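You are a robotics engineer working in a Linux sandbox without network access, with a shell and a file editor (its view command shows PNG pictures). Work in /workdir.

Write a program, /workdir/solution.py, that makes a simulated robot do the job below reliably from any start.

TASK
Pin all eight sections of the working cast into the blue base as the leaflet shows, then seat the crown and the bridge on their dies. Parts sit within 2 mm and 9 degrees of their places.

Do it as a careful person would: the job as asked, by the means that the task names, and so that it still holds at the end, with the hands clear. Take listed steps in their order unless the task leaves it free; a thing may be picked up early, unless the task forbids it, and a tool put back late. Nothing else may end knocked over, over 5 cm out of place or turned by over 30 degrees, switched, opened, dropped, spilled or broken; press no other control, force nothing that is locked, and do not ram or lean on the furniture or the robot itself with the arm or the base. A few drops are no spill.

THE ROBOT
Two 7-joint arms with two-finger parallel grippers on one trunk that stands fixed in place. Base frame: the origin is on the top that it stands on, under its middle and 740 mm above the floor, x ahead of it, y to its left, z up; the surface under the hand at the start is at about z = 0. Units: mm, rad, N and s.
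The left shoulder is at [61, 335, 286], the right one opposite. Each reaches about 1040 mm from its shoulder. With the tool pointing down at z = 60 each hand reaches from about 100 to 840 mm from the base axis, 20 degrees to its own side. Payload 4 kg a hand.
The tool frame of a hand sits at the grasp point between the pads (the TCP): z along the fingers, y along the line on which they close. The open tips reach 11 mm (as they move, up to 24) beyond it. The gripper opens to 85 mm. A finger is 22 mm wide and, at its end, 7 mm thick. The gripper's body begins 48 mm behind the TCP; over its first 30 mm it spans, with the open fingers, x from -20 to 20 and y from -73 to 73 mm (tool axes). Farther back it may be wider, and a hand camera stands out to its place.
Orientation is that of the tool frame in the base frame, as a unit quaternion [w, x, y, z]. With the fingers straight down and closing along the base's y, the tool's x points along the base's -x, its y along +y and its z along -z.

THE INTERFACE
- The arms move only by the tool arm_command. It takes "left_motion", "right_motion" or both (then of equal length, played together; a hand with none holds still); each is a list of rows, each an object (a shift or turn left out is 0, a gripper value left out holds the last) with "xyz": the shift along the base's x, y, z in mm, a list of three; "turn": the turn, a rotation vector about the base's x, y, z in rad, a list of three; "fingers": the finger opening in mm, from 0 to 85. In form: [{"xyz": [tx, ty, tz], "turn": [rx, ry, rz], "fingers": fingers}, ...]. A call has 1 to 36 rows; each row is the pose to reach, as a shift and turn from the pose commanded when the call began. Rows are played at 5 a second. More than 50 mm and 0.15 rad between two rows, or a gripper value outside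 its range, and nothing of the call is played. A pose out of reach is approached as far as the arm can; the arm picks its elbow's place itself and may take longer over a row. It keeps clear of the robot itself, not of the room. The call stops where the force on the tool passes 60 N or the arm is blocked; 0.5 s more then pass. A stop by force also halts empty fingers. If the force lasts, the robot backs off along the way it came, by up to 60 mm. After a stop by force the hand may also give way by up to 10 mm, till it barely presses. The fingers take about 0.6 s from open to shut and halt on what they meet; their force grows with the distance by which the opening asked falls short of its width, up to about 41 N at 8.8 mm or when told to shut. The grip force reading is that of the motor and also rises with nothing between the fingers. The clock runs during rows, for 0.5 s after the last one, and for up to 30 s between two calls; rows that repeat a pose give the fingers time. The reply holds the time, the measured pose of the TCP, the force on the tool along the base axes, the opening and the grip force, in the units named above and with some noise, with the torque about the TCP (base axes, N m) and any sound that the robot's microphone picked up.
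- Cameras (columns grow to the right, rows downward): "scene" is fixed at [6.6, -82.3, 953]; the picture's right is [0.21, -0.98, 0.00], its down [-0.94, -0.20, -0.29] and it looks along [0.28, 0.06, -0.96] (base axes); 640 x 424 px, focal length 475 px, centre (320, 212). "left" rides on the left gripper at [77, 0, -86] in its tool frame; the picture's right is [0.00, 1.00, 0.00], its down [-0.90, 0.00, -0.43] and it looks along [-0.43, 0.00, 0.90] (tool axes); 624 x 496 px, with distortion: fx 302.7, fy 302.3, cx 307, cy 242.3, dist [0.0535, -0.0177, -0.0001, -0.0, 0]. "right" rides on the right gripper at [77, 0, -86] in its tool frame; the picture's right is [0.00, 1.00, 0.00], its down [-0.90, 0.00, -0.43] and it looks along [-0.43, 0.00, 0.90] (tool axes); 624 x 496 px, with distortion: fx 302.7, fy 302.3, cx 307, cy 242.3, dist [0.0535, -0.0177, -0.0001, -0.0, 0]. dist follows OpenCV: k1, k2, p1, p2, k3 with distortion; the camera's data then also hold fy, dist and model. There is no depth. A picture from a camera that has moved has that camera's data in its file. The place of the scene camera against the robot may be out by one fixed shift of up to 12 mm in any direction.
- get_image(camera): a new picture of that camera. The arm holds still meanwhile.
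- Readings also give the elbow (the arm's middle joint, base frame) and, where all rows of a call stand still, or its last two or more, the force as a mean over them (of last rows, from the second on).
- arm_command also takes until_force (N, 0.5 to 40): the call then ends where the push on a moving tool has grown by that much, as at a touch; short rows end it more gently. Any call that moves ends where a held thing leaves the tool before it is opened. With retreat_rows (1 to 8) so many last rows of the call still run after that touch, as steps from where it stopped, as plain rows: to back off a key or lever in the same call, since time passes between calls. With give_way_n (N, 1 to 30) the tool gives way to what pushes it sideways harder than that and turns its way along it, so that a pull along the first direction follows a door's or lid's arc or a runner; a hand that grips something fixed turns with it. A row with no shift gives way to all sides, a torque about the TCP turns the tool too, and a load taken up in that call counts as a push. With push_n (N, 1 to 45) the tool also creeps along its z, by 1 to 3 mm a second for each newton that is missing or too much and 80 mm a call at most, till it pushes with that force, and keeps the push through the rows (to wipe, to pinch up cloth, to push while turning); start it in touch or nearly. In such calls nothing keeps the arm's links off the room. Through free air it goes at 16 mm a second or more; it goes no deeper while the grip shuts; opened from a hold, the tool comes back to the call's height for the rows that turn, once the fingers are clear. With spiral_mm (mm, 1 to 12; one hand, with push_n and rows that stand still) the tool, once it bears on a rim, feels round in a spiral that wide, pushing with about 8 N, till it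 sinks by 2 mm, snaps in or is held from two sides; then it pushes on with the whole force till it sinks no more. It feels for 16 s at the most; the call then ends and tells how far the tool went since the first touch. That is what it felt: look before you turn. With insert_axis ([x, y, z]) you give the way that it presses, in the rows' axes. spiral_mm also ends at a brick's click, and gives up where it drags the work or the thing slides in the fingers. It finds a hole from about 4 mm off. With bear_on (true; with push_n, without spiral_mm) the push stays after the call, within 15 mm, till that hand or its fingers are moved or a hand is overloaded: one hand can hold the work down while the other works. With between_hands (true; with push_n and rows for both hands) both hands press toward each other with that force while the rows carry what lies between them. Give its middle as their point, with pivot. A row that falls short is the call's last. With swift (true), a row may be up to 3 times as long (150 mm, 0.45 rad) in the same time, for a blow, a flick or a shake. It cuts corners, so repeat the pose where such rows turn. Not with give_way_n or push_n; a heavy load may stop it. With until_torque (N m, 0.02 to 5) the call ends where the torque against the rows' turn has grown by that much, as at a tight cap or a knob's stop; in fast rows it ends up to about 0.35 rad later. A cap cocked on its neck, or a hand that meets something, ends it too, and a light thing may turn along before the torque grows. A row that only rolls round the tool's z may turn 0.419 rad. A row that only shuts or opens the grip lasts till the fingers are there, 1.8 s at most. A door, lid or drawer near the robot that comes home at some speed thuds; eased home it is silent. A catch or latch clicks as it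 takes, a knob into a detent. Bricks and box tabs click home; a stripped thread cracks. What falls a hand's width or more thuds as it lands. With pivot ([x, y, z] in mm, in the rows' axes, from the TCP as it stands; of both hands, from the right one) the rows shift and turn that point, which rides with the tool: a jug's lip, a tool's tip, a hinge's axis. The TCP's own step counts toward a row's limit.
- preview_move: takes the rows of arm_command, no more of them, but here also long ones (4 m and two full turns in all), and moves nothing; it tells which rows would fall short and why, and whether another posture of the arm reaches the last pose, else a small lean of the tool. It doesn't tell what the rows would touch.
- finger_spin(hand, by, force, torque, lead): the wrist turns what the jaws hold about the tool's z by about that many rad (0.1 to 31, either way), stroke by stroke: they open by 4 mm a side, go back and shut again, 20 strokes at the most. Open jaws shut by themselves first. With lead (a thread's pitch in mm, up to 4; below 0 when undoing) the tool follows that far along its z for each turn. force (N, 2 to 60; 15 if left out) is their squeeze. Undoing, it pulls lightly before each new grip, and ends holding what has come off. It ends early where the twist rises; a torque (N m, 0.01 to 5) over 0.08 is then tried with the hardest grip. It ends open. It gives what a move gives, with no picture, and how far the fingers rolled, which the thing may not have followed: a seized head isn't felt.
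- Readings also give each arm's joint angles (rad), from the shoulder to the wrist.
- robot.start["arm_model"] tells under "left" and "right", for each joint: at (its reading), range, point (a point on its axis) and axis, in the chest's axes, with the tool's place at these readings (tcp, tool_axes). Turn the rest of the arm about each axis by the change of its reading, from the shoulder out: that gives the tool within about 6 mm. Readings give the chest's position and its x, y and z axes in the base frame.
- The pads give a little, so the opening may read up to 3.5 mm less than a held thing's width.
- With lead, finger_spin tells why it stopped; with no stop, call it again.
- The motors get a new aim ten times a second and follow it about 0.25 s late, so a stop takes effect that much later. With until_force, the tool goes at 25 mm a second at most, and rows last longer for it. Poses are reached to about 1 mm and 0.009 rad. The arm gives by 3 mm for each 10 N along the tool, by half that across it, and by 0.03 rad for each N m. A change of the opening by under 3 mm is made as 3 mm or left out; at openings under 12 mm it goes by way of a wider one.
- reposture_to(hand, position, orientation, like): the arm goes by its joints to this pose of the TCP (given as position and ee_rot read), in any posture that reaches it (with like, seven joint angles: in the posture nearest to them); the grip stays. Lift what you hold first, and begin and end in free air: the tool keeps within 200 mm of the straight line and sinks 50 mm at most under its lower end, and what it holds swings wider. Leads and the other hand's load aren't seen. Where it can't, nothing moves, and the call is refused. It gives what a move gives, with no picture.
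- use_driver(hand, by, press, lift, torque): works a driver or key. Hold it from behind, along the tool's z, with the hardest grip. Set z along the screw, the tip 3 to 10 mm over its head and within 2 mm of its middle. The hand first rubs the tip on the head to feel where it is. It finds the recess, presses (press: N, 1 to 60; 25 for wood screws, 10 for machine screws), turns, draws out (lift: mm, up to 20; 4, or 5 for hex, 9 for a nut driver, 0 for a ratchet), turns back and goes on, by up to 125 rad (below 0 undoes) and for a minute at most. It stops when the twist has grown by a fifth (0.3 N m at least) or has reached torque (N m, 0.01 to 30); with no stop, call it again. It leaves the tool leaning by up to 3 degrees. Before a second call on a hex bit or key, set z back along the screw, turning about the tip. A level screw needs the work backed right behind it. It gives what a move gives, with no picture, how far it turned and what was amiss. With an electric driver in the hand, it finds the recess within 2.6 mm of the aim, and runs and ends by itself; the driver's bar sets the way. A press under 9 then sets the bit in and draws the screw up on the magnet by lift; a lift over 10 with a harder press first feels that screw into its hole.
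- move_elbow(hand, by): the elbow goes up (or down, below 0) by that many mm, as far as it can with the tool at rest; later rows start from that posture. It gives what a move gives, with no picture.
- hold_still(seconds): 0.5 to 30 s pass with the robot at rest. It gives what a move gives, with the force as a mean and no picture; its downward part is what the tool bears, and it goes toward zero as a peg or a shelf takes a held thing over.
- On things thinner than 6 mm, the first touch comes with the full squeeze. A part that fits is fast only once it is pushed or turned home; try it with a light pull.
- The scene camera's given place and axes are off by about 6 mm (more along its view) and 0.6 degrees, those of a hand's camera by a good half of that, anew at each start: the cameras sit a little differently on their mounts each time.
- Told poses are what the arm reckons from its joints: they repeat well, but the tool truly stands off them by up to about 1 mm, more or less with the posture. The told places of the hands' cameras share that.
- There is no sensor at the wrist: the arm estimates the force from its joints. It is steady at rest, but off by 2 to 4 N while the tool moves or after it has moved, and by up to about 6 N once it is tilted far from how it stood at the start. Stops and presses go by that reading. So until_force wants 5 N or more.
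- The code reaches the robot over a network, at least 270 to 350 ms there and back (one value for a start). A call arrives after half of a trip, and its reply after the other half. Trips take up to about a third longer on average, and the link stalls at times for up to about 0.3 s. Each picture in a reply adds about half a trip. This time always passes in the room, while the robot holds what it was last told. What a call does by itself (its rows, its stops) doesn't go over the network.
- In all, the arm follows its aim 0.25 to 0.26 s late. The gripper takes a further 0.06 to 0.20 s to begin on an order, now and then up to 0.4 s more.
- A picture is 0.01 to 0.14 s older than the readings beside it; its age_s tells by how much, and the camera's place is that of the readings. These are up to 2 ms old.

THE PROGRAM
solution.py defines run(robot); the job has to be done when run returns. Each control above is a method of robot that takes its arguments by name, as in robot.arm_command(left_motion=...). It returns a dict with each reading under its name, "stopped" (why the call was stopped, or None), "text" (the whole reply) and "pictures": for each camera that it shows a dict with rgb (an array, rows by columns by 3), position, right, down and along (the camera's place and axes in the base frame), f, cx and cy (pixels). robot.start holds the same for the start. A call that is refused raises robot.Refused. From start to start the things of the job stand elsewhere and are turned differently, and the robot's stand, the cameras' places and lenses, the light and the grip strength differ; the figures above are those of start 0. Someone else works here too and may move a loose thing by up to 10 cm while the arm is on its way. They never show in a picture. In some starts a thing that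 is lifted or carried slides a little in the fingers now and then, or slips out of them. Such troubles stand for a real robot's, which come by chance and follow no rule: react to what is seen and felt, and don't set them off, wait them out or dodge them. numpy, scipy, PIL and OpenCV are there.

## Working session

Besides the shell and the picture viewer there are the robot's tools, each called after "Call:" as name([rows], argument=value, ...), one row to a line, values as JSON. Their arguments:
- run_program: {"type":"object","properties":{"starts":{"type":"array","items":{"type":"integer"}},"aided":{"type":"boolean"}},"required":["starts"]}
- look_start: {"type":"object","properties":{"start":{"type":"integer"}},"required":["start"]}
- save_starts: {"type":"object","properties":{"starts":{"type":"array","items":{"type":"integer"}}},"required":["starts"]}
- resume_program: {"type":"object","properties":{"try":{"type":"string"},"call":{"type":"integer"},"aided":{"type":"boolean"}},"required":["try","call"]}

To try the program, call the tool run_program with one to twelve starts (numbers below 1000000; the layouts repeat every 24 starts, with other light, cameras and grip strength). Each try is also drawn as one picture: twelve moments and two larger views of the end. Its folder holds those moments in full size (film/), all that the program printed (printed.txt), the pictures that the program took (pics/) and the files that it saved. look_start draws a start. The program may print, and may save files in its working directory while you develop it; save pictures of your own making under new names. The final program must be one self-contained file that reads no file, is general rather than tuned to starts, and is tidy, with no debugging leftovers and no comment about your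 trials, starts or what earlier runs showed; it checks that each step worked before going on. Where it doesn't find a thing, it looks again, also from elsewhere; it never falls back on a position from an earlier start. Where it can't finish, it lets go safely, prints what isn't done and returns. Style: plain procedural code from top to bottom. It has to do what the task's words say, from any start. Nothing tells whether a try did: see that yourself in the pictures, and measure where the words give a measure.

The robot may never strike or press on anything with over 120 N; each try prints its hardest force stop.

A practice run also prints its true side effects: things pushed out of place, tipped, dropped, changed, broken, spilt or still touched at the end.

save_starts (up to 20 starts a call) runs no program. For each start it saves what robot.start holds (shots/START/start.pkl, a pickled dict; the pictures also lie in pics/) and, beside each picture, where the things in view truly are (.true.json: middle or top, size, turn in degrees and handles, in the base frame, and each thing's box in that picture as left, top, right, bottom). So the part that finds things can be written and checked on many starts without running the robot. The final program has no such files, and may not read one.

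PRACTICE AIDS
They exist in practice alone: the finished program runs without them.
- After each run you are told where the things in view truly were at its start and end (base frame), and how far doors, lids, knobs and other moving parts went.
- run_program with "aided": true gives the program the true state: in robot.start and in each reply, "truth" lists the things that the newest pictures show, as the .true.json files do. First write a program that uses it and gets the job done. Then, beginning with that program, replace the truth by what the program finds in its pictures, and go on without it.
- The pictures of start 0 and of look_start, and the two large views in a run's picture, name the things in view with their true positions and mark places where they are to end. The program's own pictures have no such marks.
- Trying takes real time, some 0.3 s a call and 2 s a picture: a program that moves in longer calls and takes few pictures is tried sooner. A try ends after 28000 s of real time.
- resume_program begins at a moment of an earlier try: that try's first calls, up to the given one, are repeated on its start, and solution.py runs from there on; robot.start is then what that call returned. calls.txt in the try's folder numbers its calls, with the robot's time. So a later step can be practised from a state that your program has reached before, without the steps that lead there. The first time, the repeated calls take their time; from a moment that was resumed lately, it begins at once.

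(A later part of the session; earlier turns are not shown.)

```bash
cd /workdir && cat src/c_z_loose.py src/d_motion.py
```

```text
# ---------------------------------------------------------------- finding a part that lies loose

def colour_at(view, part, points):
    """Which points show a loose part's colour, and which of them can't be judged from this view."""
    taken = (view.free < 1).astype(np.uint8)
    for name in SKIN:
        for body in bodies_of(name)[1:]:
            cv2.fillConvexPoly(taken, cv2.convexHull(project(view, moved(state.place[name], body)).astype(np.int32)), 1)
    pixels = project(view, points)
    unknown = sample(1 - cv2.dilate(taken, np.ones((7, 7))), pixels) < 1
    for body in supports():
        unknown |= hidden(points, view.camera[:3, 3], body)
    return (sample(view.shade['ivory' if part.name == 'bridge' else 'yellow'], pixels) > 0.5) & ~unknown, unknown


def stray_spots(views, part, middle):
    """Places round a middle where a part's colour shows though no part should be, likeliest first."""
    flat = middle[:2] + lattice(260, 260, 3)
    points = np.c_[flat, ground(flat) + 5]
    seen, unknown = np.sum([colour_at(view, part, points) for view in views], 0)
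    x, y, _ = moved(inverse(state.place['leaflet']), points).T
    share = seen / (len(views) - unknown + 0.5) * ((y < 0) | (np.abs(x) > 260))
    share = share.reshape(int(np.sqrt(len(flat))), -1)
    score = (cv2.GaussianBlur(share, (0, 0), 1.5) - 0.7 * cv2.GaussianBlur(share, (0, 0), 10)).ravel()
    spots = []
    while len(spots) < 3 and score.max() > 0.08:
        spots.append(points[score.argmax()])
        trace('spot', spots[-1], round(score.max(), 2))
        score[np.linalg.norm(points - spots[-1], axis=1) < 30] = 0
    return spots


def extents(view, part, spot):
    """Planes that wall in a loose part as one view shows it: normals, offsets from a spot, and which surely touch."""
    flat = lattice(40, 40, 0.5)
    seen, unknown = (mask.reshape(161, 161).astype(np.uint8) for mask in colour_at(view, part, spot + np.c_[flat, 0 * flat[:, 0]]))
    labels = cv2.connectedComponents(cv2.morphologyEx(seen, cv2.MORPH_CLOSE, np.ones((5, 5))))[1].ravel()
    votes = np.bincount(labels, np.exp(-(flat ** 2).sum(1) / 150) * (labels > 0))
    blob = labels == votes.argmax()
    if votes.max() < 20:
        return np.zeros((0, 3)), np.zeros(0), np.zeros(0, bool)
    around = np.arange(24) * np.pi / 12
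    ways, ray = np.c_[np.cos(around), np.sin(around)], spot - view.camera[:3, 3]
    reach = flat[blob] @ ways.T
    cut = cv2.dilate(unknown, np.ones((7, 7))).ravel()[blob] > 0
    return np.c_[ways, -ways @ ray[:2] / ray[2]], reach.max(0) - 0.3, ~cut[reach.argmax(0)]


def hull_of(part, bodies):
    """The outermost corners of a part's bodies and pins, taken from its centre."""
    corners = moved(inverse(part.centre), np.vstack(bodies + part.pins))
    return corners[ConvexHull(corners).vertices]


def rests(part):
    """The ways in which a part can lie on the table, as poses of its centre, lowest first."""
    faces = ConvexHull(hull_of(part, part.bodies)).equations
    poses = []
    for face in faces[np.argsort(-faces[:, 3])]:
        down, height = face[:3], -face[3]
        steady = (faces @ np.r_[height * down, 1]).max() < 0.2
        if steady and all(pose[2, :3] @ down > -0.99 for pose in poses):
            poses.append(shift(z=height))
            poses[-1][:3, :3] = Rotation.align_vectors([(0, 0, -1)], [down])[0].as_matrix()
    return poses


def rough_poses(walls, part, spot, resting):
    """Poses of a part's centre, each turned differently, in which it fills the walls; resting flat or not."""
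    normals, offsets, sure = walls
    if resting:
        poses = np.array([turn(z=yaw) @ pose for pose in rests(part) for yaw in np.radians(range(0, 360, 5))])
    else:
        poses = np.array([turn(*vector) for vector in Rotation.random(20000, random_state=0).as_rotvec()])
    corners = hull_of(part, part.bodies[:-1] if part.kind == 'die' else part.bodies)
    gaps = offsets - np.array([(normals @ pose[:3, :3] @ corners.T).max(1) for pose in poses])
    # Besides the place, the width of the blurred fringe round the part is unknown.
    slopes = np.c_[normals, np.ones(len(normals))]
    fits = gaps[:, sure] @ np.linalg.pinv(np.vstack([slopes[sure], np.diag([0.3, 0.3, 0.3, 3])]))[:, :-4].T
    misses = gaps - fits @ slopes.T
    costs = np.log1p(np.where(sure, misses, np.maximum(misses, 0)) ** 2).mean(1)
    places = spot + fits[:, :3]
    if resting:
        levels = poses[:, 2, 3:] + [0, *[body[:, 2].max() for body in supports()]]
        z = levels[np.arange(len(poses)), np.abs(levels - places[:, 2:]).argmin(1)]
        costs += 0.01 * (z - places[:, 2]) ** 2 + 0.2 * np.log(poses[:, 2, 3])
        places[:, 2] = z
    poses[:, :3, 3] = places
    found = []
    while len(found) < 12:
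        found.append(poses[costs.argmin()])
        costs[(poses[:, :3, :3] * found[-1][:3, :3]).sum((1, 2)) > 1 + 2 * np.cos(0.45)] = np.inf
    return found


def hollow(views, part, pose):
    """How much darker it is inside the openings of an upturned cap than on their rims."""
    rings = [np.vstack([moved(inverse(part.seat) @ at_tooth(tooth), loft((*size * TEETH[abs(tooth) - 1, 3:5], CAP_RIM + 1, 0), power=3.7))
                        for tooth in part.on_teeth]) for size in (0.78, 0.55)]
    rim, inside = ([np.log(sample(view.rgb, project(view, moved(pose, ring))) + 12) for view in views] for ring in rings)
    return np.mean(rim) - np.mean(inside)


def sunk(part, pose):
    """How deep a part in this pose would reach into the table or what stands on it."""
    corners = moved(pose, np.vstack(part.bodies))
    planes = [ConvexHull(body).equations for body in supports()] + [np.array([(0, 0, 1, 0)])]
    return max(-(corners @ faces[:, :3].T + faces[:, 3]).max(1).min() for faces in planes)


def fit_loose(views, part, pose, doubt, reaches=(4, 2.5, 1.5)):
    """Like fit_outline for a loose part, with the doubt given along and about the room's axes."""
    frame = shift(*centre_of(part, pose))
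    own = inverse(frame) @ pose
    frame, share = fit_outline(views, frame, doubt, [moved(own, body) for body in part.bodies + part.pins],
                               all_bodies(), reaches)
    return frame @ own, share


def loose_pose(views, part, spot):
    """The likeliest pose of a loose part near a spot, or None. A pose that has proved wrong counts less."""
    walls = [np.concatenate(lists) for lists in zip(*[extents(view, part, spot) for view in views])]
    best = 0.3, None
    for resting in (True, False) if walls and walls[2].sum() >= 12 else ():
        doubt = (2, 2, 0.3, 0.04, 0.04, 0.1) if resting else (2, 2, 2, 0.15, 0.15, 0.15)
        for rough in rough_poses(walls, part, spot, resting):
            pose, score = fit_loose(views, part, rough @ inverse(part.centre), doubt)
            score -= 0.12 * (not resting) + 0.1 * max(sunk(part, pose) - 1, 0)
            if state.misfit is not None and angle(pose, state.misfit) < 0.5:
                score -= 0.1
            if part.kind == 'cap' and pose[2, 2] < -0.8:
                score += np.clip(hollow(views, part, pose) - 0.15, -0.15, 0.15)
            best = max(best, (score, pose), key=lambda item: item[0])
    trace('LOOSE', round(best[0], 2), best[1] is not None and (centre_of(part, best[1]).round(1), round(np.degrees(np.arccos(best[1][2, 2]))), round(np.degrees(yaw_of(best[1])))))
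    return best[1]

# ---------------------------------------------------------------- the arms

HANDS = 'left', 'right'
SIDE = {'left': 1, 'right': -1}
DOWN = np.diag([-1.0, 1, -1, 1])
CARRY = 136  # at this height a hand and its load clear the cast
HIGH = 380  # above everything on the table

# Balls (x, y, z, radius) in the tool's frame: those that cover the hand behind its fingertips,
# and the fuller ones that the robot keeps clear of itself.
HAND_BALLS = np.array([(0, 24, -25, 17), (0, -24, -25, 17), (0, 38, -62, 26), (0, -38, -62, 26),
                       (0, 0, -100, 42), (-45, 0, -105, 26), (82, 0, -98, 24), (62, 0, -160, 36),
                       (0, 0, -160, 46), (0, 0, -230, 50), (0, 0, -310, 60)], float)
GUARD_BALLS = np.array([(0, 32, -36, 47), (0, -32, -36, 47), (0, 0, -91, 44), (-46, 0, -109, 21), (87, 0, -95, 16),
                        (52, 0, -156, 47), (0, 0, -154, 47), (0, 0, -231, 36), (0, 0, -328, 41)], float)


def robot_rods(hand):
    """Rods (one end, other end, radius) for the camera mast, the arms' columns and the other, parked arm."""
    other = -330 * SIDE[hand]
    rods = [((-3, 0, 39), (-181, 0, 948), 23), ((60, other, 286), (105, 1.2 * other, 700), 63)]
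    for y in 330, -330:
        rods += [((60, y, 0), (60, y, 150), 41), ((60, y, 190), (60, y, 286), 64)]
    return rods


def tool(hand):
    """The measured pose of a hand."""
    pose = shift(*state.reply[hand + '_position'])
    pose[:3, :3] = Rotation.from_quat(np.roll(state.reply[hand + '_ee_rot'], -1)).as_matrix()
    return pose


def finger_gap(hand):
    return state.reply[hand + '_finger_gap']


def forward(hand, joints):
    """The tool's pose at these joint angles, with a point on each joint's axis and its direction."""
    model, chain = state.model[hand], shift(*state.chest)
    points, axes = [], []
    for angle, rest, point, axis in zip(joints, model['at'], np.array(model['point']), np.array(model['axis'])):
        points.append(moved(chain, point))
        axes.append(chain[:3, :3] @ axis)
        chain = chain @ shift(*point) @ turn(*axis * (angle - rest)) @ shift(*-point)
    end = shift(*model['tcp'])
    end[:3, :3] = np.transpose(model['tool_axes'])
    return chain @ end, np.array(points), np.array(axes)


def solve_arm(hand, goal):
    """Joint angles that reach a pose with the elbow straight up, or None."""
    upper, fore = 421.0, 314.5
    wrist = moved(goal, (0, 0, -309.5)) - (60, 330 * SIDE[hand], 286)
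    span = np.linalg.norm(wrist)
    bend = (span ** 2 - upper ** 2 - fore ** 2) / (2 * upper * fore)
    if abs(bend) > 0.99:
        return None
    elbow = np.arccos(bend)
    shoulder = np.arccos(wrist[2] / span) - np.arctan2(fore * np.sin(elbow), upper + fore * bend)
    joints = np.array([-SIDE[hand] * np.arctan2(wrist[1], wrist[0]), shoulder, 0, elbow, 0,
                       np.pi - shoulder - elbow, 0])
    pose, _, axes = forward(hand, joints)
    joints[6] = yaw_of(inverse(pose) @ goal) * np.sign(axes[6] @ pose[:3, 2])
    for _ in range(30):
        pose, points, axes = forward(hand, joints)
        miss = np.r_[(goal - pose)[:3, 3] / 300, rotation_vector(goal @ inverse(pose))]
        if np.linalg.norm(miss) < 1e-3:
            return wrapped(joints)
        slopes = np.vstack([np.cross(axes, pose[:3, 3] - points).T / 300, axes.T]) * (1, 1, 0, 1, 1, 1, 1)
        step = slopes.T @ np.linalg.solve(slopes @ slopes.T + 1e-4 * np.eye(6), miss)
        joints = joints + step * min(1, 0.5 / np.abs(step).max())
    return None


def map_obstacles(without=None):
    """Gathers points on all that stands on the work place, for the tests of clearance."""
    points = [moved(state.place[name], SKIN[name]) for name in SKIN]
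    points += [moved(home(part, name), part.skin) for name in SKIN for part in parts_on(name) if part is not without]
    state.obstacles = KDTree(np.vstack(points))


def clearance(hand, pose):
    """How far the hand, behind its fingertips, stays from the things and from the robot itself."""
    balls = moved(pose, HAND_BALLS[:, :3])
    on_leaflet = moved(inverse(state.place['leaflet']), balls)
    off_leaflet = np.max([on_leaflet @ (0, -np.cos(LEAFLET_LEAN), np.sin(LEAFLET_LEAN)),
                          np.abs(on_leaflet[:, 0]) - 210, balls[:, 2] - 255], 0) - 15
    off_things = state.obstacles.query(balls, distance_upper_bound=80)[0]
    room = np.min([balls[:, 2] - 2, off_leaflet, off_things - 2] - HAND_BALLS[:, 3])
    balls = moved(pose, GUARD_BALLS[:, :3])
    for one, other, radius in robot_rods(hand):
        rod = np.subtract(other, one)
        nearest = one + np.clip((balls - one) @ rod / (rod @ rod), 0, 1)[:, None] * rod
        room = min(room, np.min(np.linalg.norm(balls - nearest, axis=1) - radius - GUARD_BALLS[:, 3]))
    return room


def strain(hand, path):
    """How near a path comes to obstacles and joint limits: 0 is easy, infinity impossible."""
    worst, before = 0.0, None
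    limits = np.array(state.model[hand]['range'])
    for pose in path:
        room = clearance(hand, pose)
        joints = solve_arm(hand, pose) if room > 0 else None
        if joints is None or (before is not None and np.abs(joints - before).max() > 2):
            return np.inf
        spare = np.minimum(joints - limits[:, 0], limits[:, 1] - joints)
        if spare.min() < 0.015:
            return np.inf
        tight = [1 - room / 12, 1 - spare[6] / 0.7, 1 - spare.min() / 0.06, 1 - joints[3] / 0.6]
        worst, before = max(worst, np.maximum(tight, 0).sum()), joints
    return worst


def heading(pose):
    """The turn of the line on which the fingers close."""
    return np.arctan2(pose[1, 1], pose[0, 1])


def route(hand, start, goal):
    """The easiest way up, across and down from one pose to another: its strain and its poses."""
    best = np.inf, None
    short = wrapped(heading(goal) - heading(start))
    for z in CARRY, 200, 260:
        for swing in short, short - 2 * np.pi * np.sign(short):
            first = at_height(start, max(z, min(start[2, 3], goal[2, 3])))
            last = at_height(goal, first[2, 3])
            last[:3, :3] = turn(z=-swing)[:3, :3] @ last[:3, :3]
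            path = [start]
            for share in np.linspace(0, 1, 3 + int(abs(swing) / 0.8 + distance(first, last) / 120)):
                path.append(between(first, last, share))
                path[-1][:3, :3] = turn(z=share * swing)[:3, :3] @ path[-1][:3, :3]
            cost = strain(hand, path + [goal]) + (z - CARRY) / 200
            if cost < best[0]:
                best = cost, path[1:] + [goal]
            if best[0] < 0.3:
                return best
    return best


def as_row(start, pose, gap=None):
    row = {'xyz': (pose - start)[:3, 3].tolist(), 'turn': rotation_vector(pose @ inverse(start)).tolist()}
    return row if gap is None else dict(row, fingers=float(gap))


def send(hand, poses, gap=None, **options):
    """Plays poses as one call. Gives why the call stopped early, or None."""
    rows = [as_row(state.aim[hand], pose, gap) for pose in poses]
    state.reply = state.robot.arm_command(**{hand + '_motion': rows}, **options)
    state.aim[hand] = poses[-1]
    trace_move(hand, poses[-1])
    return state.reply['stopped']


def steps_to(start, goal, step):
    count = max(distance(start, goal) / step, angle(start, goal) / 0.14)
    return [between(start, goal, share) for share in np.linspace(0, 1, 2 + int(count))[1:]]


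def move(hand, path, step=40):
    """Moves through free air along a list of poses. Tells whether the hand got there."""
    poses = [state.aim[hand]]
    for pose in path:
        if not np.allclose(pose, poses[-1], atol=0.005):
            poses += steps_to(poses[-1], pose, step)
    poses = poses[1:] + [path[-1]]
    stopped = None
    while poses and not stopped:
        stopped, poses = send(hand, poses[:21]), poses[21:]
    miss = distance(tool(hand), path[-1])
    # Small misses are the joints' play and average out; large ones mean that the aim has changed.
    state.aim[hand] = tool(hand) if stopped or miss > 1.5 else between(path[-1], tool(hand), 0.3)
    return not stopped and miss < 6 and angle(tool(hand), path[-1]) < 0.04


def lower(hand, goal, force=7, step=2.0):
    """Goes straight on to a pose but stops at a touch. Gives the length of the way that is left."""
    start = state.aim[hand]
    length = distance(start, goal)
    stopped = send(hand, steps_to(start, goal, max(step, length / 34)), until_force=force)
    way = (goal - start)[:3, 3] / length
    left = (goal - tool(hand))[:3, 3] @ way
    if stopped:
        state.aim[hand] = shift(*-left * way) @ goal
    return left


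def fingers(hand, gap):
    if abs(gap - state.asked[hand]) > 0.1:
        state.asked[hand] = gap
        send(hand, [state.aim[hand]], gap)


def holding(hand):
    """Whether a part is between the fingers. A grip that has gone slack is first tightened."""
    if finger_gap(hand) < state.asked[hand] + 1.3:
        fingers(hand, max(state.asked[hand] - 3.4, 0))
    return finger_gap(hand) > state.asked[hand] + 1.3


def in_reach(hand, path, gap=None):
    """Asks the robot whether it can follow a path from where the hand is."""
    rows = [as_row(state.aim[hand], pose, gap) for pose in path]
    text = state.robot.preview_move(**{hand + '_motion': rows})['text']
    trace('preview', text[:200] if 'fall short' in text else 'ok')
    return 'fall short' not in text


def aloft(hand, pose):
    """An upright pose above everything, as nearly over a given one as the arm reaches."""
    shoulder = np.array([60, 330 * SIDE[hand]])
    out = pose[:2, 3] - shoulder
    place = shoulder + out * np.clip(np.linalg.norm(out), 220, 520) / np.linalg.norm(out)
    return level(*place, max(HIGH, pose[2, 3]), heading(pose) - np.pi / 2) @ DOWN


def swing_to(hand, goal):
    """Lifts the hand above everything, takes it across by its joints and lets it down to a pose."""
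    if tool(hand)[2, 3] < HIGH - 30:
        here = state.aim[hand]
        move(hand, [at_height(here, max(CARRY, here[2, 3])), aloft(hand, here)])
    over = aloft(hand, goal)
    joints = solve_arm(hand, over)
    if joints is None or tool(hand)[2, 3] < HIGH - 45:
        return False
    try:
        state.reply = state.robot.reposture_to(
            hand=hand, position=over[:3, 3].tolist(), like=joints.tolist(),
            orientation=np.roll(Rotation.from_matrix(over[:3, :3]).as_quat(), 1).tolist())
    except state.robot.Refused as why:
        trace('refused', hand, over[:3, 3], why)
        return False
    arrived = not state.reply['stopped'] and distance(tool(hand), over) < 6
    state.aim[hand] = over if arrived else tool(hand)
    trace_move(hand, over)
    if not arrived or np.allclose(goal, over):
        return arrived
    path = route(hand, over, goal)[1] if goal[2, 3] < HIGH else [goal]
    return bool(path) and in_reach(hand, path) and move(hand, path)


def park(hand):
    if SIDE[hand] * tool(hand)[1, 3] < 600:
        swing_to(hand, shift(280, 660 * SIDE[hand], HIGH) @ DOWN)


def travel(hand, goal, onward=(), gap=None):
    """Takes a hand to a pose from which it can follow an onward path, with the other hand out of the way."""
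    park('left' if hand == 'right' else 'right')
    if state.aim[hand][2, 3] < HIGH - 30 or distance(state.aim[hand], aloft(hand, goal)) < 100:
        path = route(hand, state.aim[hand], goal)[1]
        if path and in_reach(hand, path + list(onward), gap) and move(hand, path):
            return True
    return swing_to(hand, goal) and (not onward or in_reach(hand, onward, gap))
```

```bash
cd /workdir && cat src/e_job.py
```

```text
# ---------------------------------------------------------------- the survey

def survey():
    """Finds the base, the leaflet and both holders from high up. Tells whether it did."""
    views = []
    order = HANDS if tool('left')[1, 3] + tool('right')[1, 3] < 0 else HANDS[::-1]
    for x, y in (250, 170), (300, 330), (220, 150):
        for hand in order:
            over = shift(x, y * SIDE[hand], 420)
            if swing_to(hand, over @ DOWN):
                for lean in 0, 0.35:
                    move(hand, [over @ turn(y=lean) @ DOWN])
                    views.append(look(hand))
        if not views:
            continue
        found = {'base': search(views, base_pattern(), doubt=180), 'leaflet': search(views, leaflet_pattern())}
        holders = {name: search(views, holder_pattern(name)) for name in HOLDERS}
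        surer, other = sorted(holders, key=lambda name: -holders[name][0])
        found[surer] = holders[surer]
        found[other] = search(views, holder_pattern(other), avoid=[holders[surer][1]])
        trace('survey', {k: (round(float(s), 2), p[:2, 3].round(), round(np.degrees(yaw_of(p)))) for k, (s, p) in found.items()})
        if min(score for score, _ in found.values()) > 0.4:
            state.place = {name: pose for name, (_, pose) in found.items()}
            state.place['base'] = at_height(state.place['base'], BASE_TOP)
            return True
    return False


def stands(hand, point, count, rise=0):
    """Poses, well apart, from which the hand's camera has a clear view of a point."""
    poses = []
    for back, up in (0, 74), (0, 120), (70, 120), (0, 170), (140, 170):
        for yaw in np.radians(np.arange(0, 360, 30)) if len(poses) <= count else ():
            pose = level(*point[:2], max(point[2] + up + rise, up + 40), yaw) @ shift(x=-back) @ DOWN
            eye = (pose @ state.mount[hand])[:3, 3]
            if strain(hand, [pose]) < 0.7 and not any(hidden(point[None] + (0, 0, 1), eye, body)[0] for body in supports()):
                poses.append(pose)
    poses.sort(key=lambda pose: solve_arm(hand, pose)[6])
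    return [poses[round(n)] for n in np.linspace(0, len(poses) - 1, min(count, len(poses)))]


def views_from(hand, poses):
    views = []
    for pose in poses:
        if travel(hand, shift(z=max(CARRY - pose[2, 3], 0)) @ pose):
            fingers(hand, 85)
            if move(hand, [pose]):
                views.append(look(hand))
    return views


def calibrate(hand):
    """Views the base from all round to learn how the hand's camera sits. Tells whether it worked."""
    for rise in 0, 45, 90:
        if hand not in state.camera_fix:
            poses = stands(hand, state.place['base'][:3, 3], 4, rise)
            result = fit_camera(views_from(hand, [shift(z=110) @ pose for pose in poses[:1]] + poses))
            trace('calibration', hand, result and (result[0], result[1][:3, 3], np.degrees(yaw_of(result[1])), result[2]))
            if result and result[2] < 0.25:
                state.camera_fix[hand], state.place['base'] = result[:2]
    return hand in state.camera_fix


def views_round(point, rise=0):
    """Pictures of a point from three sides, taken with the busy hand if it can."""
    map_obstacles()
    views = []
    for hand in sorted(HANDS, key=lambda hand: hand != state.busy):
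        poses = stands(hand, point, 3, rise)
        if len(views) < 2 and poses and calibrate(hand):
            views += views_from(hand, poses)
            state.busy = hand
    return views


# ---------------------------------------------------------------- choosing a grip

PLAY = 8  # the fingers open by this much more than a part's width
ASIDES = np.arange(-13.5, 13.6, 0.75)


def finger_depths(frame, middle, width):
    """How far along a frame's z open fingers can go before they touch, for each shift along its x."""
    near = state.obstacles.data[state.obstacles.query_ball_point(frame[:3, 3], 60)]
    table = np.c_[frame[:2, 3] + lattice(45, 45, 1.5), np.full(61 ** 2, 0.5)]
    x, y, z = moved(inverse(frame), np.vstack([near, table])).T
    out = np.abs(y - middle) - width / 2
    # The soft pads slide a little way past what they only brush; the fingers' backs slope outward.
    z = np.where(out > -0.3, z + 3 * np.maximum(1 - out, 0) + 2 * np.maximum(out - PLAY / 2 - 8, 0), np.inf)
    return np.array([z[np.abs(x - aside) < 11.6].min(initial=np.inf) for aside in ASIDES])


def best_grip(part, frame, source, target, may_drop):
    """The best place for the pads when the tool is turned like a frame of the part, or None.

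    Where neighbours stop the fingers, the part is let go above its target and drops home.
    """
    points = moved(inverse(frame), part.skin)
    middle, width, _ = pinch(points)
    widest = points[np.abs(points[:, 1] - middle) > width / 2 - 0.25]
    deepest = np.minimum(finger_depths(source @ frame, middle, width) - 2, widest[:, 2].max() + 1 + (part.kind == 'cap'))
    best = None
    for drop in np.linspace(0, part.reach - 2.6, 4 if may_drop else 1):
        depths = finger_depths(shift(z=drop) @ target @ frame, middle, width) - (0 if drop else 1.5)
        for aside, depth in zip(ASIDES, np.minimum(deepest, depths)):
            y, span, area = pinch(points, aside, depth)
            if area > 10 and abs(span - width) < 0.5:
                cost = 12 / np.sqrt(area) + 0.7 * drop / part.reach + 0.015 * abs(aside)
                if best is None or cost < best.cost:
                    best = SimpleNamespace(cost=cost, width=span, drop=drop,
                                           grip=frame @ shift(aside, y, depth - tip_reach(span)))
    return best


def flush(part, grip, width):
    """A grip turned about the part's upright so that both pads lie flat on what is between them."""
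    x, _, z = moved(inverse(grip), part.skin).T
    inside = part.skin[(np.abs(x) < 11) & (z < tip_reach(width))]
    trials = [shift(*inside.mean(0)) @ turn(z=yaw) @ shift(*-inside.mean(0)) @ grip for yaw in SWIVELS]
    grip = min(trials, key=lambda trial: round(np.ptp(moved(inverse(trial), inside)[:, 1]), 1))
    across = moved(inverse(grip), inside)[:, 1]
    return grip @ shift(y=(across.min() + across.max()) / 2), np.ptp(across)


def plans(part, source, target, may_drop=True):
    """Ways to carry a part from one pose to another, easiest first."""
    map_obstacles(without=part)
    grips = []
    for across in 0, 1:
        for tilt in np.radians(np.arange(-176, 177, 8)):
            frame = part.middle @ turn(z=across * np.pi / 2) @ turn(y=tilt) @ DOWN
            leans = np.arccos([-(pose @ frame)[2, 2].clip(-1, 1) for pose in (source, target)])
            grip = best_grip(part, frame, source, target, may_drop) if leans.max() < 1.25 else None
            if grip:
                if not across:
                    grip.grip, grip.width = flush(part, grip.grip, grip.width)
                grip.cost += 2 * np.linalg.norm(leans) + across
                grips.append(grip)
    found = []
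    for grip in sorted(grips, key=lambda grip: grip.cost):
        if len(found) >= 4 and grip.cost > min(plan.cost for plan in found):
            break
        for hand in HANDS:
            for pose in grip.grip, grip.grip @ turn(z=np.pi):
                if np.isfinite(strain(hand, [source @ pose]) + strain(hand, [target @ pose])):
                    cost, path = route(hand, source @ pose, shift(z=grip.drop) @ target @ pose)
                    if path:
                        found.append(SimpleNamespace(cost=grip.cost + cost + 0.6 * (hand != state.busy), hand=hand,
                                                     grip=pose, width=grip.width, drop=grip.drop, path=path))
    return sorted(found, key=lambda plan: plan.cost)
```

```bash
cd /workdir && cat src/f_job.py src/z_dev.py
```

```text
# ---------------------------------------------------------------- moving one part

def sight(hand, name):
    """Measures where the base or a holder stands; if it doesn't show, looks again from higher up."""
    pose = state.aim[hand]
    if locate(look(hand), name):
        return True
    higher = shift(z=120) @ pose
    shown = in_reach(hand, [higher]) and move(hand, [higher]) and locate(look(hand), name)
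    return move(hand, [pose]) and shown


def grasp(part, plan, source):
    """Comes down on a part, looking as it goes, and grips it. Gives its pose in the tool's frame, or None."""
    hand, origin = plan.hand, state.where[part.name]
    for gap, back in (70, 36), (plan.width + PLAY, 0):
        fingers(hand, gap)
        if origin:
            shown, seen = sight(hand, origin), home(part, origin)
        else:
            seen, share = fit_loose([look(hand)], part, source, (1, 1, 0.6, 0.01, 0.01, 0.02))
            trace('refit', (seen - source)[:3, 3], round(share, 2))
            shown, seen = back == 0 or share > 0.25, seen if share > 0.4 else source
        if not shown or distance(source, seen) > 15:
            return None
        source = seen
        fingers(hand, plan.width + PLAY)
        before = source @ plan.grip @ shift(z=-36)
        move(hand, [at_height(before, state.aim[hand][2, 3] - 5) if back else before @ shift(z=5)])
        if lower(hand, source @ plan.grip @ shift(z=-back), step=5) > 1.5:
            move(hand, [before @ shift(z=-15)], step=15)
            return None
    state.where[part.name], state.last = None, centre_of(part, source)
    fingers(hand, plan.width + 2)
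    fingers(hand, plan.width - 3.4)
    if not holding(hand):
        let_go(hand, plan.width)
        return None
    held = inverse(plan.grip)
    held[[0, 2], 3] = (inverse(tool(hand)) @ source)[[0, 2], 3]
    return held


def let_go(hand, width):
    """Opens the fingers gently and draws them back."""
    fingers(hand, width + 1.5)
    fingers(hand, width + 6)
    move(hand, [state.aim[hand] @ shift(z=-40)], step=15)


def carry(hand, goal):
    """Takes a held part to a pose. Tells whether it got there, still held."""
    for _ in range(3):
        here = state.aim[hand]
        over_it = distance(here, at_height(goal, here[2, 3])) < 3 and angle(here, goal) < 0.15
        path = [goal] if over_it else route(hand, here, goal)[1]
        arrived = bool(path) and move(hand, path)
        if not holding(hand):
            return False
        if arrived:
            return True
    return False


def show_held(part, hand, held, name):
    """Takes a picture of a held part, if the arm allows with the bare middle of the base behind it."""
    pose = state.aim[hand]
    eye, middle = (pose @ state.mount[hand])[:3, 3], centre_of(part, pose @ held)
    behind = eye + (middle - eye) * (eye[2] - BASE_TOP) / (eye[2] - middle[2])
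    step = (state.place['base'][:3, 3] - behind) * (1, 1, 0)
    for share in (1, 0.5) if name == 'base' and np.linalg.norm(step) < 90 else ():
        goal = shift(*share * step) @ pose
        if np.isfinite(strain(hand, [goal])) and in_reach(hand, [goal, pose]):
            move(hand, [goal])
            break
    return look(hand)


def free_step(part, hand, held):
    """The shift that sets a held part down on a bare spot of the base, or None."""
    base, pose = state.place['base'], state.aim[hand]
    points = moved(pose @ held, np.vstack(part.bodies + part.pins))
    feet = points[points[:, 2] < points[:, 2].min() + 1.5]
    tips = moved(pose, box((0, 0, tip_reach(finger_gap(hand))), (22, finger_gap(hand) + 16, 0)))
    standing = KDTree(np.vstack([moved(home(other, 'base'), other.skin)[:, :2] for other in parts_on('base')]
                                + [base[:2, 3] + (200, 0)]))
    holes = KDTree(moved(base, list(HOLES.values()))[:, :2])
    best = 1.5, None
    for spot in lattice(24, 30, 3):
        step = moved(base, (*spot, 0)) - (*feet[:, :2].mean(0), feet[:, 2].min())
        room = min(standing.query((np.vstack([points, tips]) + step)[:, :2])[0].min(),
                   holes.query((feet + step)[:, :2])[0].min() - 3,
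                   *[cv2.pointPolygonTest(BASE_RIM, tuple(foot[:2]), True) for foot in moved(inverse(base), feet + step)])
        if room > best[0]:
            best = room, shift(*step)
    return best[1]


def feel_depth(part, hand, held):
    """Touches the base with a held part to learn how deep it sits, which pictures don't tell well."""
    pose, step = state.aim[hand], free_step(part, hand, held)
    ray = centre_of(part, pose @ held) - (pose @ state.mount[hand])[:3, 3]
    if step is None or ray[2] > -0.5 * np.linalg.norm(ray):
        return held
    over = at_height(step @ pose, pose[2, 3])
    if not in_reach(hand, [over, step @ pose]) or not move(hand, [over]):
        return held
    felt = [lower(hand, shift(z=-5) @ step @ pose, step=1) - 5]
    while len(felt) < 4 and (len(felt) < 2 or abs(felt[-1] - felt[-2]) > 0.7):
        move(hand, [shift(z=5) @ state.aim[hand]])
        felt.append(lower(hand, shift(z=-5) @ step @ pose, step=0.7) - 5)
    trace('felt', np.round(felt, 1))
    move(hand, [over, pose])
    return inverse(pose) @ shift(*-ray * felt[-1] / ray[2]) @ pose @ held if -4 < felt[-1] < 12 else held


def insert(part, hand, held, name):
    """Puts a held part into the base or into its holder and lets go. Tells whether it did."""
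    beside = [np.sign(other.teeth[0] - part.teeth[0]) for other in parts_on('base')
              if name == 'base' and np.abs(np.subtract.outer(other.teeth, part.teeth)).min() == 1]
    away = -0.45 * sum(beside)
    for count, aside in enumerate([(away, 0), (away + 0.6, 0), (away - 0.6, 0), (0, 0),
                                   (1.4, 0), (-1.4, 0), (0, 1.3), (0, -1.3)]):
        if not carry(hand, shift(z=44) @ home(part, name) @ inverse(held)):
            return False
        view = show_held(part, hand, held, name)
        if not holding(hand):
            return False
        seen = fit_held(view, part, held)
        locate(view, name, [moved(view.tool @ seen, body) for body in part.bodies])
        slid = np.linalg.norm(centre_of(part, seen) - centre_of(part, held))
        if name == 'base' and (slid > 0.9 or count == 2):
            seen = fit_held(view, part, feel_depth(part, hand, seen))
        held = seen
        move(hand, [at_height(home(part, name) @ inverse(held), state.aim[hand][2, 3]),
                    shift(z=30) @ home(part, name) @ inverse(held)])
        view = look(hand)
        if not locate(view, name, [moved(view.tool @ held, body) for body in part.bodies]):
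            sight(hand, name)
        goal = home(part, name) @ shift(*aside) @ inverse(held)
        if distance(goal, at_height(state.aim[hand], goal[2, 3])) > 10:
            continue
        move(hand, [shift(z=part.reach + 16) @ goal])
        left = lower(hand, shift(z=-2) @ goal, step=1) - 2
        trace('LEFT', part.name, np.round(aside, 2), round(left, 1), moved(inverse(goal @ held), (tool(hand) @ held)[:3, 3]))
        if left < part.reach - 1.6 and holding(hand):
            let_go(hand, finger_gap(hand))
            return True
        move(hand, [shift(z=44) @ goal], step=15)
    return False


def check_seat(part, hand, name):
    """Looks whether a part that was just let go is home; in doubt, from several sides."""
    fingers(hand, 70)
    view = look(hand)
    locate(view, name)
    state.last = centre_of(part, home(part, name))
    if sitting([view], part, name) > 0.08 or sitting([view] + views_round(state.last), part, name) > 0:
        state.where[part.name] = name
    else:
        state.misfit = home(part, name)
        trace('NOT SEATED')


def set_down(part, hand, held, pose):
    """Lays a held part down in a pose or, if the arm can't get there, on what lies under the hand."""
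    goal = pose @ inverse(held)
    if not carry(hand, shift(z=30) @ goal):
        goal = at_height(state.aim[hand], goal[2, 3])
    if holding(hand):
        lower(hand, shift(z=-4) @ goal, step=1.5)
        state.last = centre_of(part, tool(hand) @ held)
        let_go(hand, finger_gap(hand))


def approach(plan, source, onward):
    """Takes a plan's hand over the part, if the robot can go on from there to grip it and along a path."""
    start = source @ plan.grip
    before = start @ shift(z=-36)
    trace('plan', round(plan.cost, 2), plan.hand, plan.grip[:3, 2], plan.grip[:3, 3], round(plan.width, 1), plan.drop)
    if calibrate(plan.hand) and travel(plan.hand, shift(z=64) @ before, [before, start] + onward, plan.width + PLAY):
        state.busy = plan.hand
        return True
    return False


def transfer(part, source, name, target=None):
    """Takes a part to the base, to its holder or, with no name, to a pose on the table.

    Tells whether there was a way to try. Whatever happens, the hand ends empty.
    """
    origin = state.where[part.name]
    ways = plans(part, source, home(part, name) if name else target, may_drop=bool(name))[:8]
    skip = min(state.misses // 2, len(ways) - 1)
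    plan = next((plan for plan in ways[skip:] + ways[:skip] if approach(plan, source, plan.path)), None)
    held = plan and grasp(part, plan, source)
    if held is None:
        state.misses += 1
        return plan is not None
    hand, lifted = plan.hand, shift(z=16 if source[2, 2] > 0.8 else 4) @ state.aim[plan.hand]
    move(hand, [lifted] if origin else [lifted, lifted @ shift(z=-25)], step=8)
    state.misfit = None
    for goal in (name, origin) if name else ():
        if goal and holding(hand) and insert(part, hand, held, goal):
            check_seat(part, hand, goal)
            return True
    if holding(hand):
        state.misfit = source if name else None
        set_down(part, hand, held, source if name else target)
    else:
        state.last = tool(hand)[:3, 3] * (1, 1, 0)
        trace('LOST', state.last)
    return True


# ---------------------------------------------------------------- when a part is hard to reach, or has fallen

HARD = 4.3  # a plan that costs more needs a steeply slanting hand or passes close by something
HAUL = 43  # a holder is slid this far, once at the most


def effort(part, source, target, may_drop=True):
    return min([plan.cost for plan in plans(part, source, target, may_drop)[:1]] + [np.inf])


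def elbow_room(points):
    """How far points on the table lie from the robot's mast and columns, and from the leaflet."""
    feet = np.array([one[:2] for one, _, _ in robot_rods('left')[:1] + robot_rods('left')[2:]])
    radii = np.array([radius for _, _, radius in robot_rods('left')[:1] + robot_rods('left')[2:]])
    x, y, _ = moved(inverse(state.place['leaflet']), points).T
    off_robot = np.linalg.norm(points[:, None, :2] - feet, axis=2) - radii
    return np.minimum(off_robot.min(1), np.maximum(-y, np.abs(x) - 210))


def trouble(name, pose):
    """How hard it would be to fetch each part of a holder if it stood in this pose."""
    place, state.place[name] = state.place[name], pose
    costs = [min(effort(part, home(part, name), home(part, 'base')), 8)
             + max(0, 3 - elbow_room(home(part, name)[None, :3, 3])[0] / 30) for part in parts_on(name)]
    state.place[name] = place
    return np.array(costs)


def haul(name):
    """Slides a holder a little, by a part that stands in it, to bring its parts into reach. Tells whether it did."""
    if name in state.hauled:
        return False
    state.hauled.append(name)
    others = KDTree(np.vstack([moved(state.place[other], SKIN[other]) for other in SKIN if other != name]))
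    place, options = state.place[name], []
    for way in np.radians(range(0, 360, 45)):
        for yaw in 0, 0.25, -0.25:
            pose = shift(HAUL * np.cos(way), HAUL * np.sin(way)) @ place @ turn(z=yaw)
            rim = moved(pose, SKIN[name])
            if min(others.query(rim)[0].min(), elbow_room(rim).min()) > 10:
                options.append((np.sum(trouble(name, pose) ** 2) + 25 * abs(yaw), pose @ inverse(place)))
    if not options:
        return False
    step = min(options, key=lambda option: option[0])[1]
    for part in sorted(parts_on(name), key=lambda part: -len(part.pins)):
        source = home(part, name)
        for plan in plans(part, source, source, may_drop=False)[:4]:
            hand, end = plan.hand, step @ source @ plan.grip
            trace('HAUL', name, (step @ place - place)[:2, 3], round(yaw_of(step), 2), part.name)
            if np.isfinite(strain(hand, [end])) and approach(plan, source, [end]):
                gripped = grasp(part, plan, source) is not None
                if gripped:
                    move(hand, [step @ state.aim[hand]], step=4)
                    let_go(hand, finger_gap(hand))
                    state.place[name] = step @ state.place[name]
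                state.where[part.name] = name
                move(hand, [shift(z=50) @ state.aim[hand]])
                return sight(hand, name) and gripped
    return False


def find(part):
    """Searches for a part, first round where it last was. Gives its pose, or None."""
    for middle in [state.last] + [state.place[name][:3, 3] for name in SKIN]:
        spots = stray_spots(views_round(middle, rise=170), part, middle)
        for spot in spots + [centre_of(part, home(part, 'base'))]:
            views = views_round(spot)
            for name in part.holder, 'base':
                if np.hypot(*(centre_of(part, home(part, name)) - spot)[:2]) < 15 and sitting(views, part, name) > 0:
                    state.where[part.name] = name
                    return home(part, name)
            pose = loose_pose(views, part, spot)
            if pose is not None:
                state.last = centre_of(part, pose)
                return pose
    return None


def free_spots():
    """A few places on the table with room all round."""
    flat = lattice(160, 460, 20) + (280, 0)
    points = np.c_[flat, np.zeros(len(flat))]
    room = np.minimum(state.obstacles.query(points)[0], elbow_room(points) - 60).clip(max=90)
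    score, spots = room - 0.1 * np.linalg.norm(points - state.place['base'][:3, 3], axis=1), []
    while len(spots) < 3:
        spots.append(points[score.argmax()])
        score[np.linalg.norm(points - spots[-1], axis=1) < 120] = -np.inf
    return spots


def relay(part, source):
    """Lays a part on a free spot, turned so that it can be taken on from there. Tells whether it tried."""
    ways = rests(part)
    ways = [pose @ inverse(part.centre) for pose in ways[:6] if pose[2, 3] < 1.7 * ways[0][2, 3]]
    ways.sort(key=lambda pose: -pose[2, :3] @ source[2, :3])
    for spot in free_spots():
        for lying in ways:
            options = []
            for yaw in np.radians(range(0, 360, 45)):
                target = level(*spot, yaw) @ lying
                cost = effort(part, source, target, may_drop=False)
                if np.isfinite(cost):
                    options.append((cost + effort(part, target, home(part, part.holder)), target))
            for cost, target in sorted(options, key=lambda option: option[0])[:3]:
                trace('RELAY', round(cost, 2), spot, target[2, :3])
                if np.isfinite(cost) and transfer(part, source, None, target):
                    return True
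    return False


# ---------------------------------------------------------------- the job

def fit_in(part):
    """Brings a part to its seat in the base from wherever it is. Tells whether it ends there."""
    state.misses, state.misfit = 0, None
    for _ in range(10):
        origin = state.where[part.name]
        source = home(part, origin) if origin else find(part)
        origin = state.where[part.name]
        if origin == 'base' or source is None:
            break
        # A part that lies on its side is first stood up in its holder.
        names = ['base'] if origin else ['base', part.holder] if source[2, 2] > 0.8 else [part.holder, 'base']
        if not (any(transfer(part, source, name) for name in names) or (origin and haul(origin)) or relay(part, source)):
            break
    return state.where[part.name] == 'base'


def begin(robot):
    state.robot, state.reply = robot, robot.start
    state.model, state.chest = robot.start['arm_model'], robot.start['chest position']
    state.aim = {hand: tool(hand) for hand in HANDS}
    state.asked = {hand: 85 for hand in HANDS}
    state.mount = {hand: inverse(tool(hand)) @ camera_pose(robot.start['pictures'][hand]) for hand in HANDS}
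    state.where = {part.name: part.holder for part in PARTS}
    state.camera_fix, state.busy, state.hauled = {}, None, []


def prepare():
    """Readies the cameras of the hands that will be needed, and brings cramped holders into reach."""
    needed = []
    for part in PARTS:
        for plan in plans(part, home(part, part.holder), home(part, 'base'))[:1]:
            state.busy = plan.hand
            needed.append(plan.hand)
    map_obstacles()
    for hand in reversed(dict.fromkeys(needed)):
        calibrate(hand)
        state.busy = hand
    for name in HOLDERS:
        if trouble(name, state.place[name]).max() > HARD:
            haul(name)


def run(robot):
    begin(robot)
    if not survey():
        print('Not done: the base, the holders and the leaflet were not all found.')
        return
    prepare()
    for part in PARTS:
        trace('=====', part.name)
        fit_in(part)
    trace('=====', 'end')
    views = views_round(state.place['base'][:3, 3])
    for part in parts_on('base'):
        state.where[part.name] = None
        trace('final', round(sitting(views, part, 'base'), 2))
        state.where[part.name] = 'base'
    park(state.busy)
    print('not done', [part.name for part in PARTS if state.where[part.name] != 'base'])

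import pickle, traceback, time
np.set_printoptions(precision=2, suppress=True, linewidth=200)
LOG = []; SHOTS = []
def trace(*a):
    LOG.append('%6.1f ' % state.reply['clock'] + ' '.join(str(x) for x in a))
def trace_move(hand, goal):
    r = state.reply; t = tool(hand); why = r['stopped'] or ''
    why = 'TOUCH' if 'as much as was asked' in why else why[:110]
    heard = [l for l in r['text'].split('\n') if 'heard' in l]
    trace('    mv', hand[0], t[:3, 3].round(1), (t - goal)[:3, 3].round(1), 'F', r[hand + '_force'], 'gap', r[hand + '_finger_gap'], r[hand + '_grasp_force'], why, heard or '')
_look = look
def look(hand):
    import sys
    r = state.robot.get_image(camera=hand); v = make_view(hand, r['pictures'][hand])
    SHOTS.append(dict(hand=hand, picture=r['pictures'][hand], reply={k: x for k, x in state.reply.items() if k not in ('pictures', 'truth')}, truth=r.get('truth'), by=sys._getframe(1).f_code.co_name,
                      part=getattr(sys._getframe(1).f_locals.get('part'), 'name', None), held=sys._getframe(1).f_locals.get('held'),
                      state=pickle.loads(pickle.dumps({k: x for k, x in vars(state).items() if k not in ('robot', 'reply', 'obstacles')}))))
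    trace('    pic', len(SHOTS) - 1)
    return v
_run = run
def run(robot):
    t = time.process_time()
    try:
        _run(robot)
    except Exception:
        LOG.append(traceback.format_exc()); print('CRASH', traceback.format_exc()[-400:])
    finally:
        trace('cpu', round(time.process_time() - t))
        open('log.txt', 'w').write('\n'.join(LOG) + '\n')
        pickle.dump(SHOTS, open('shots.pkl', 'wb'))
```

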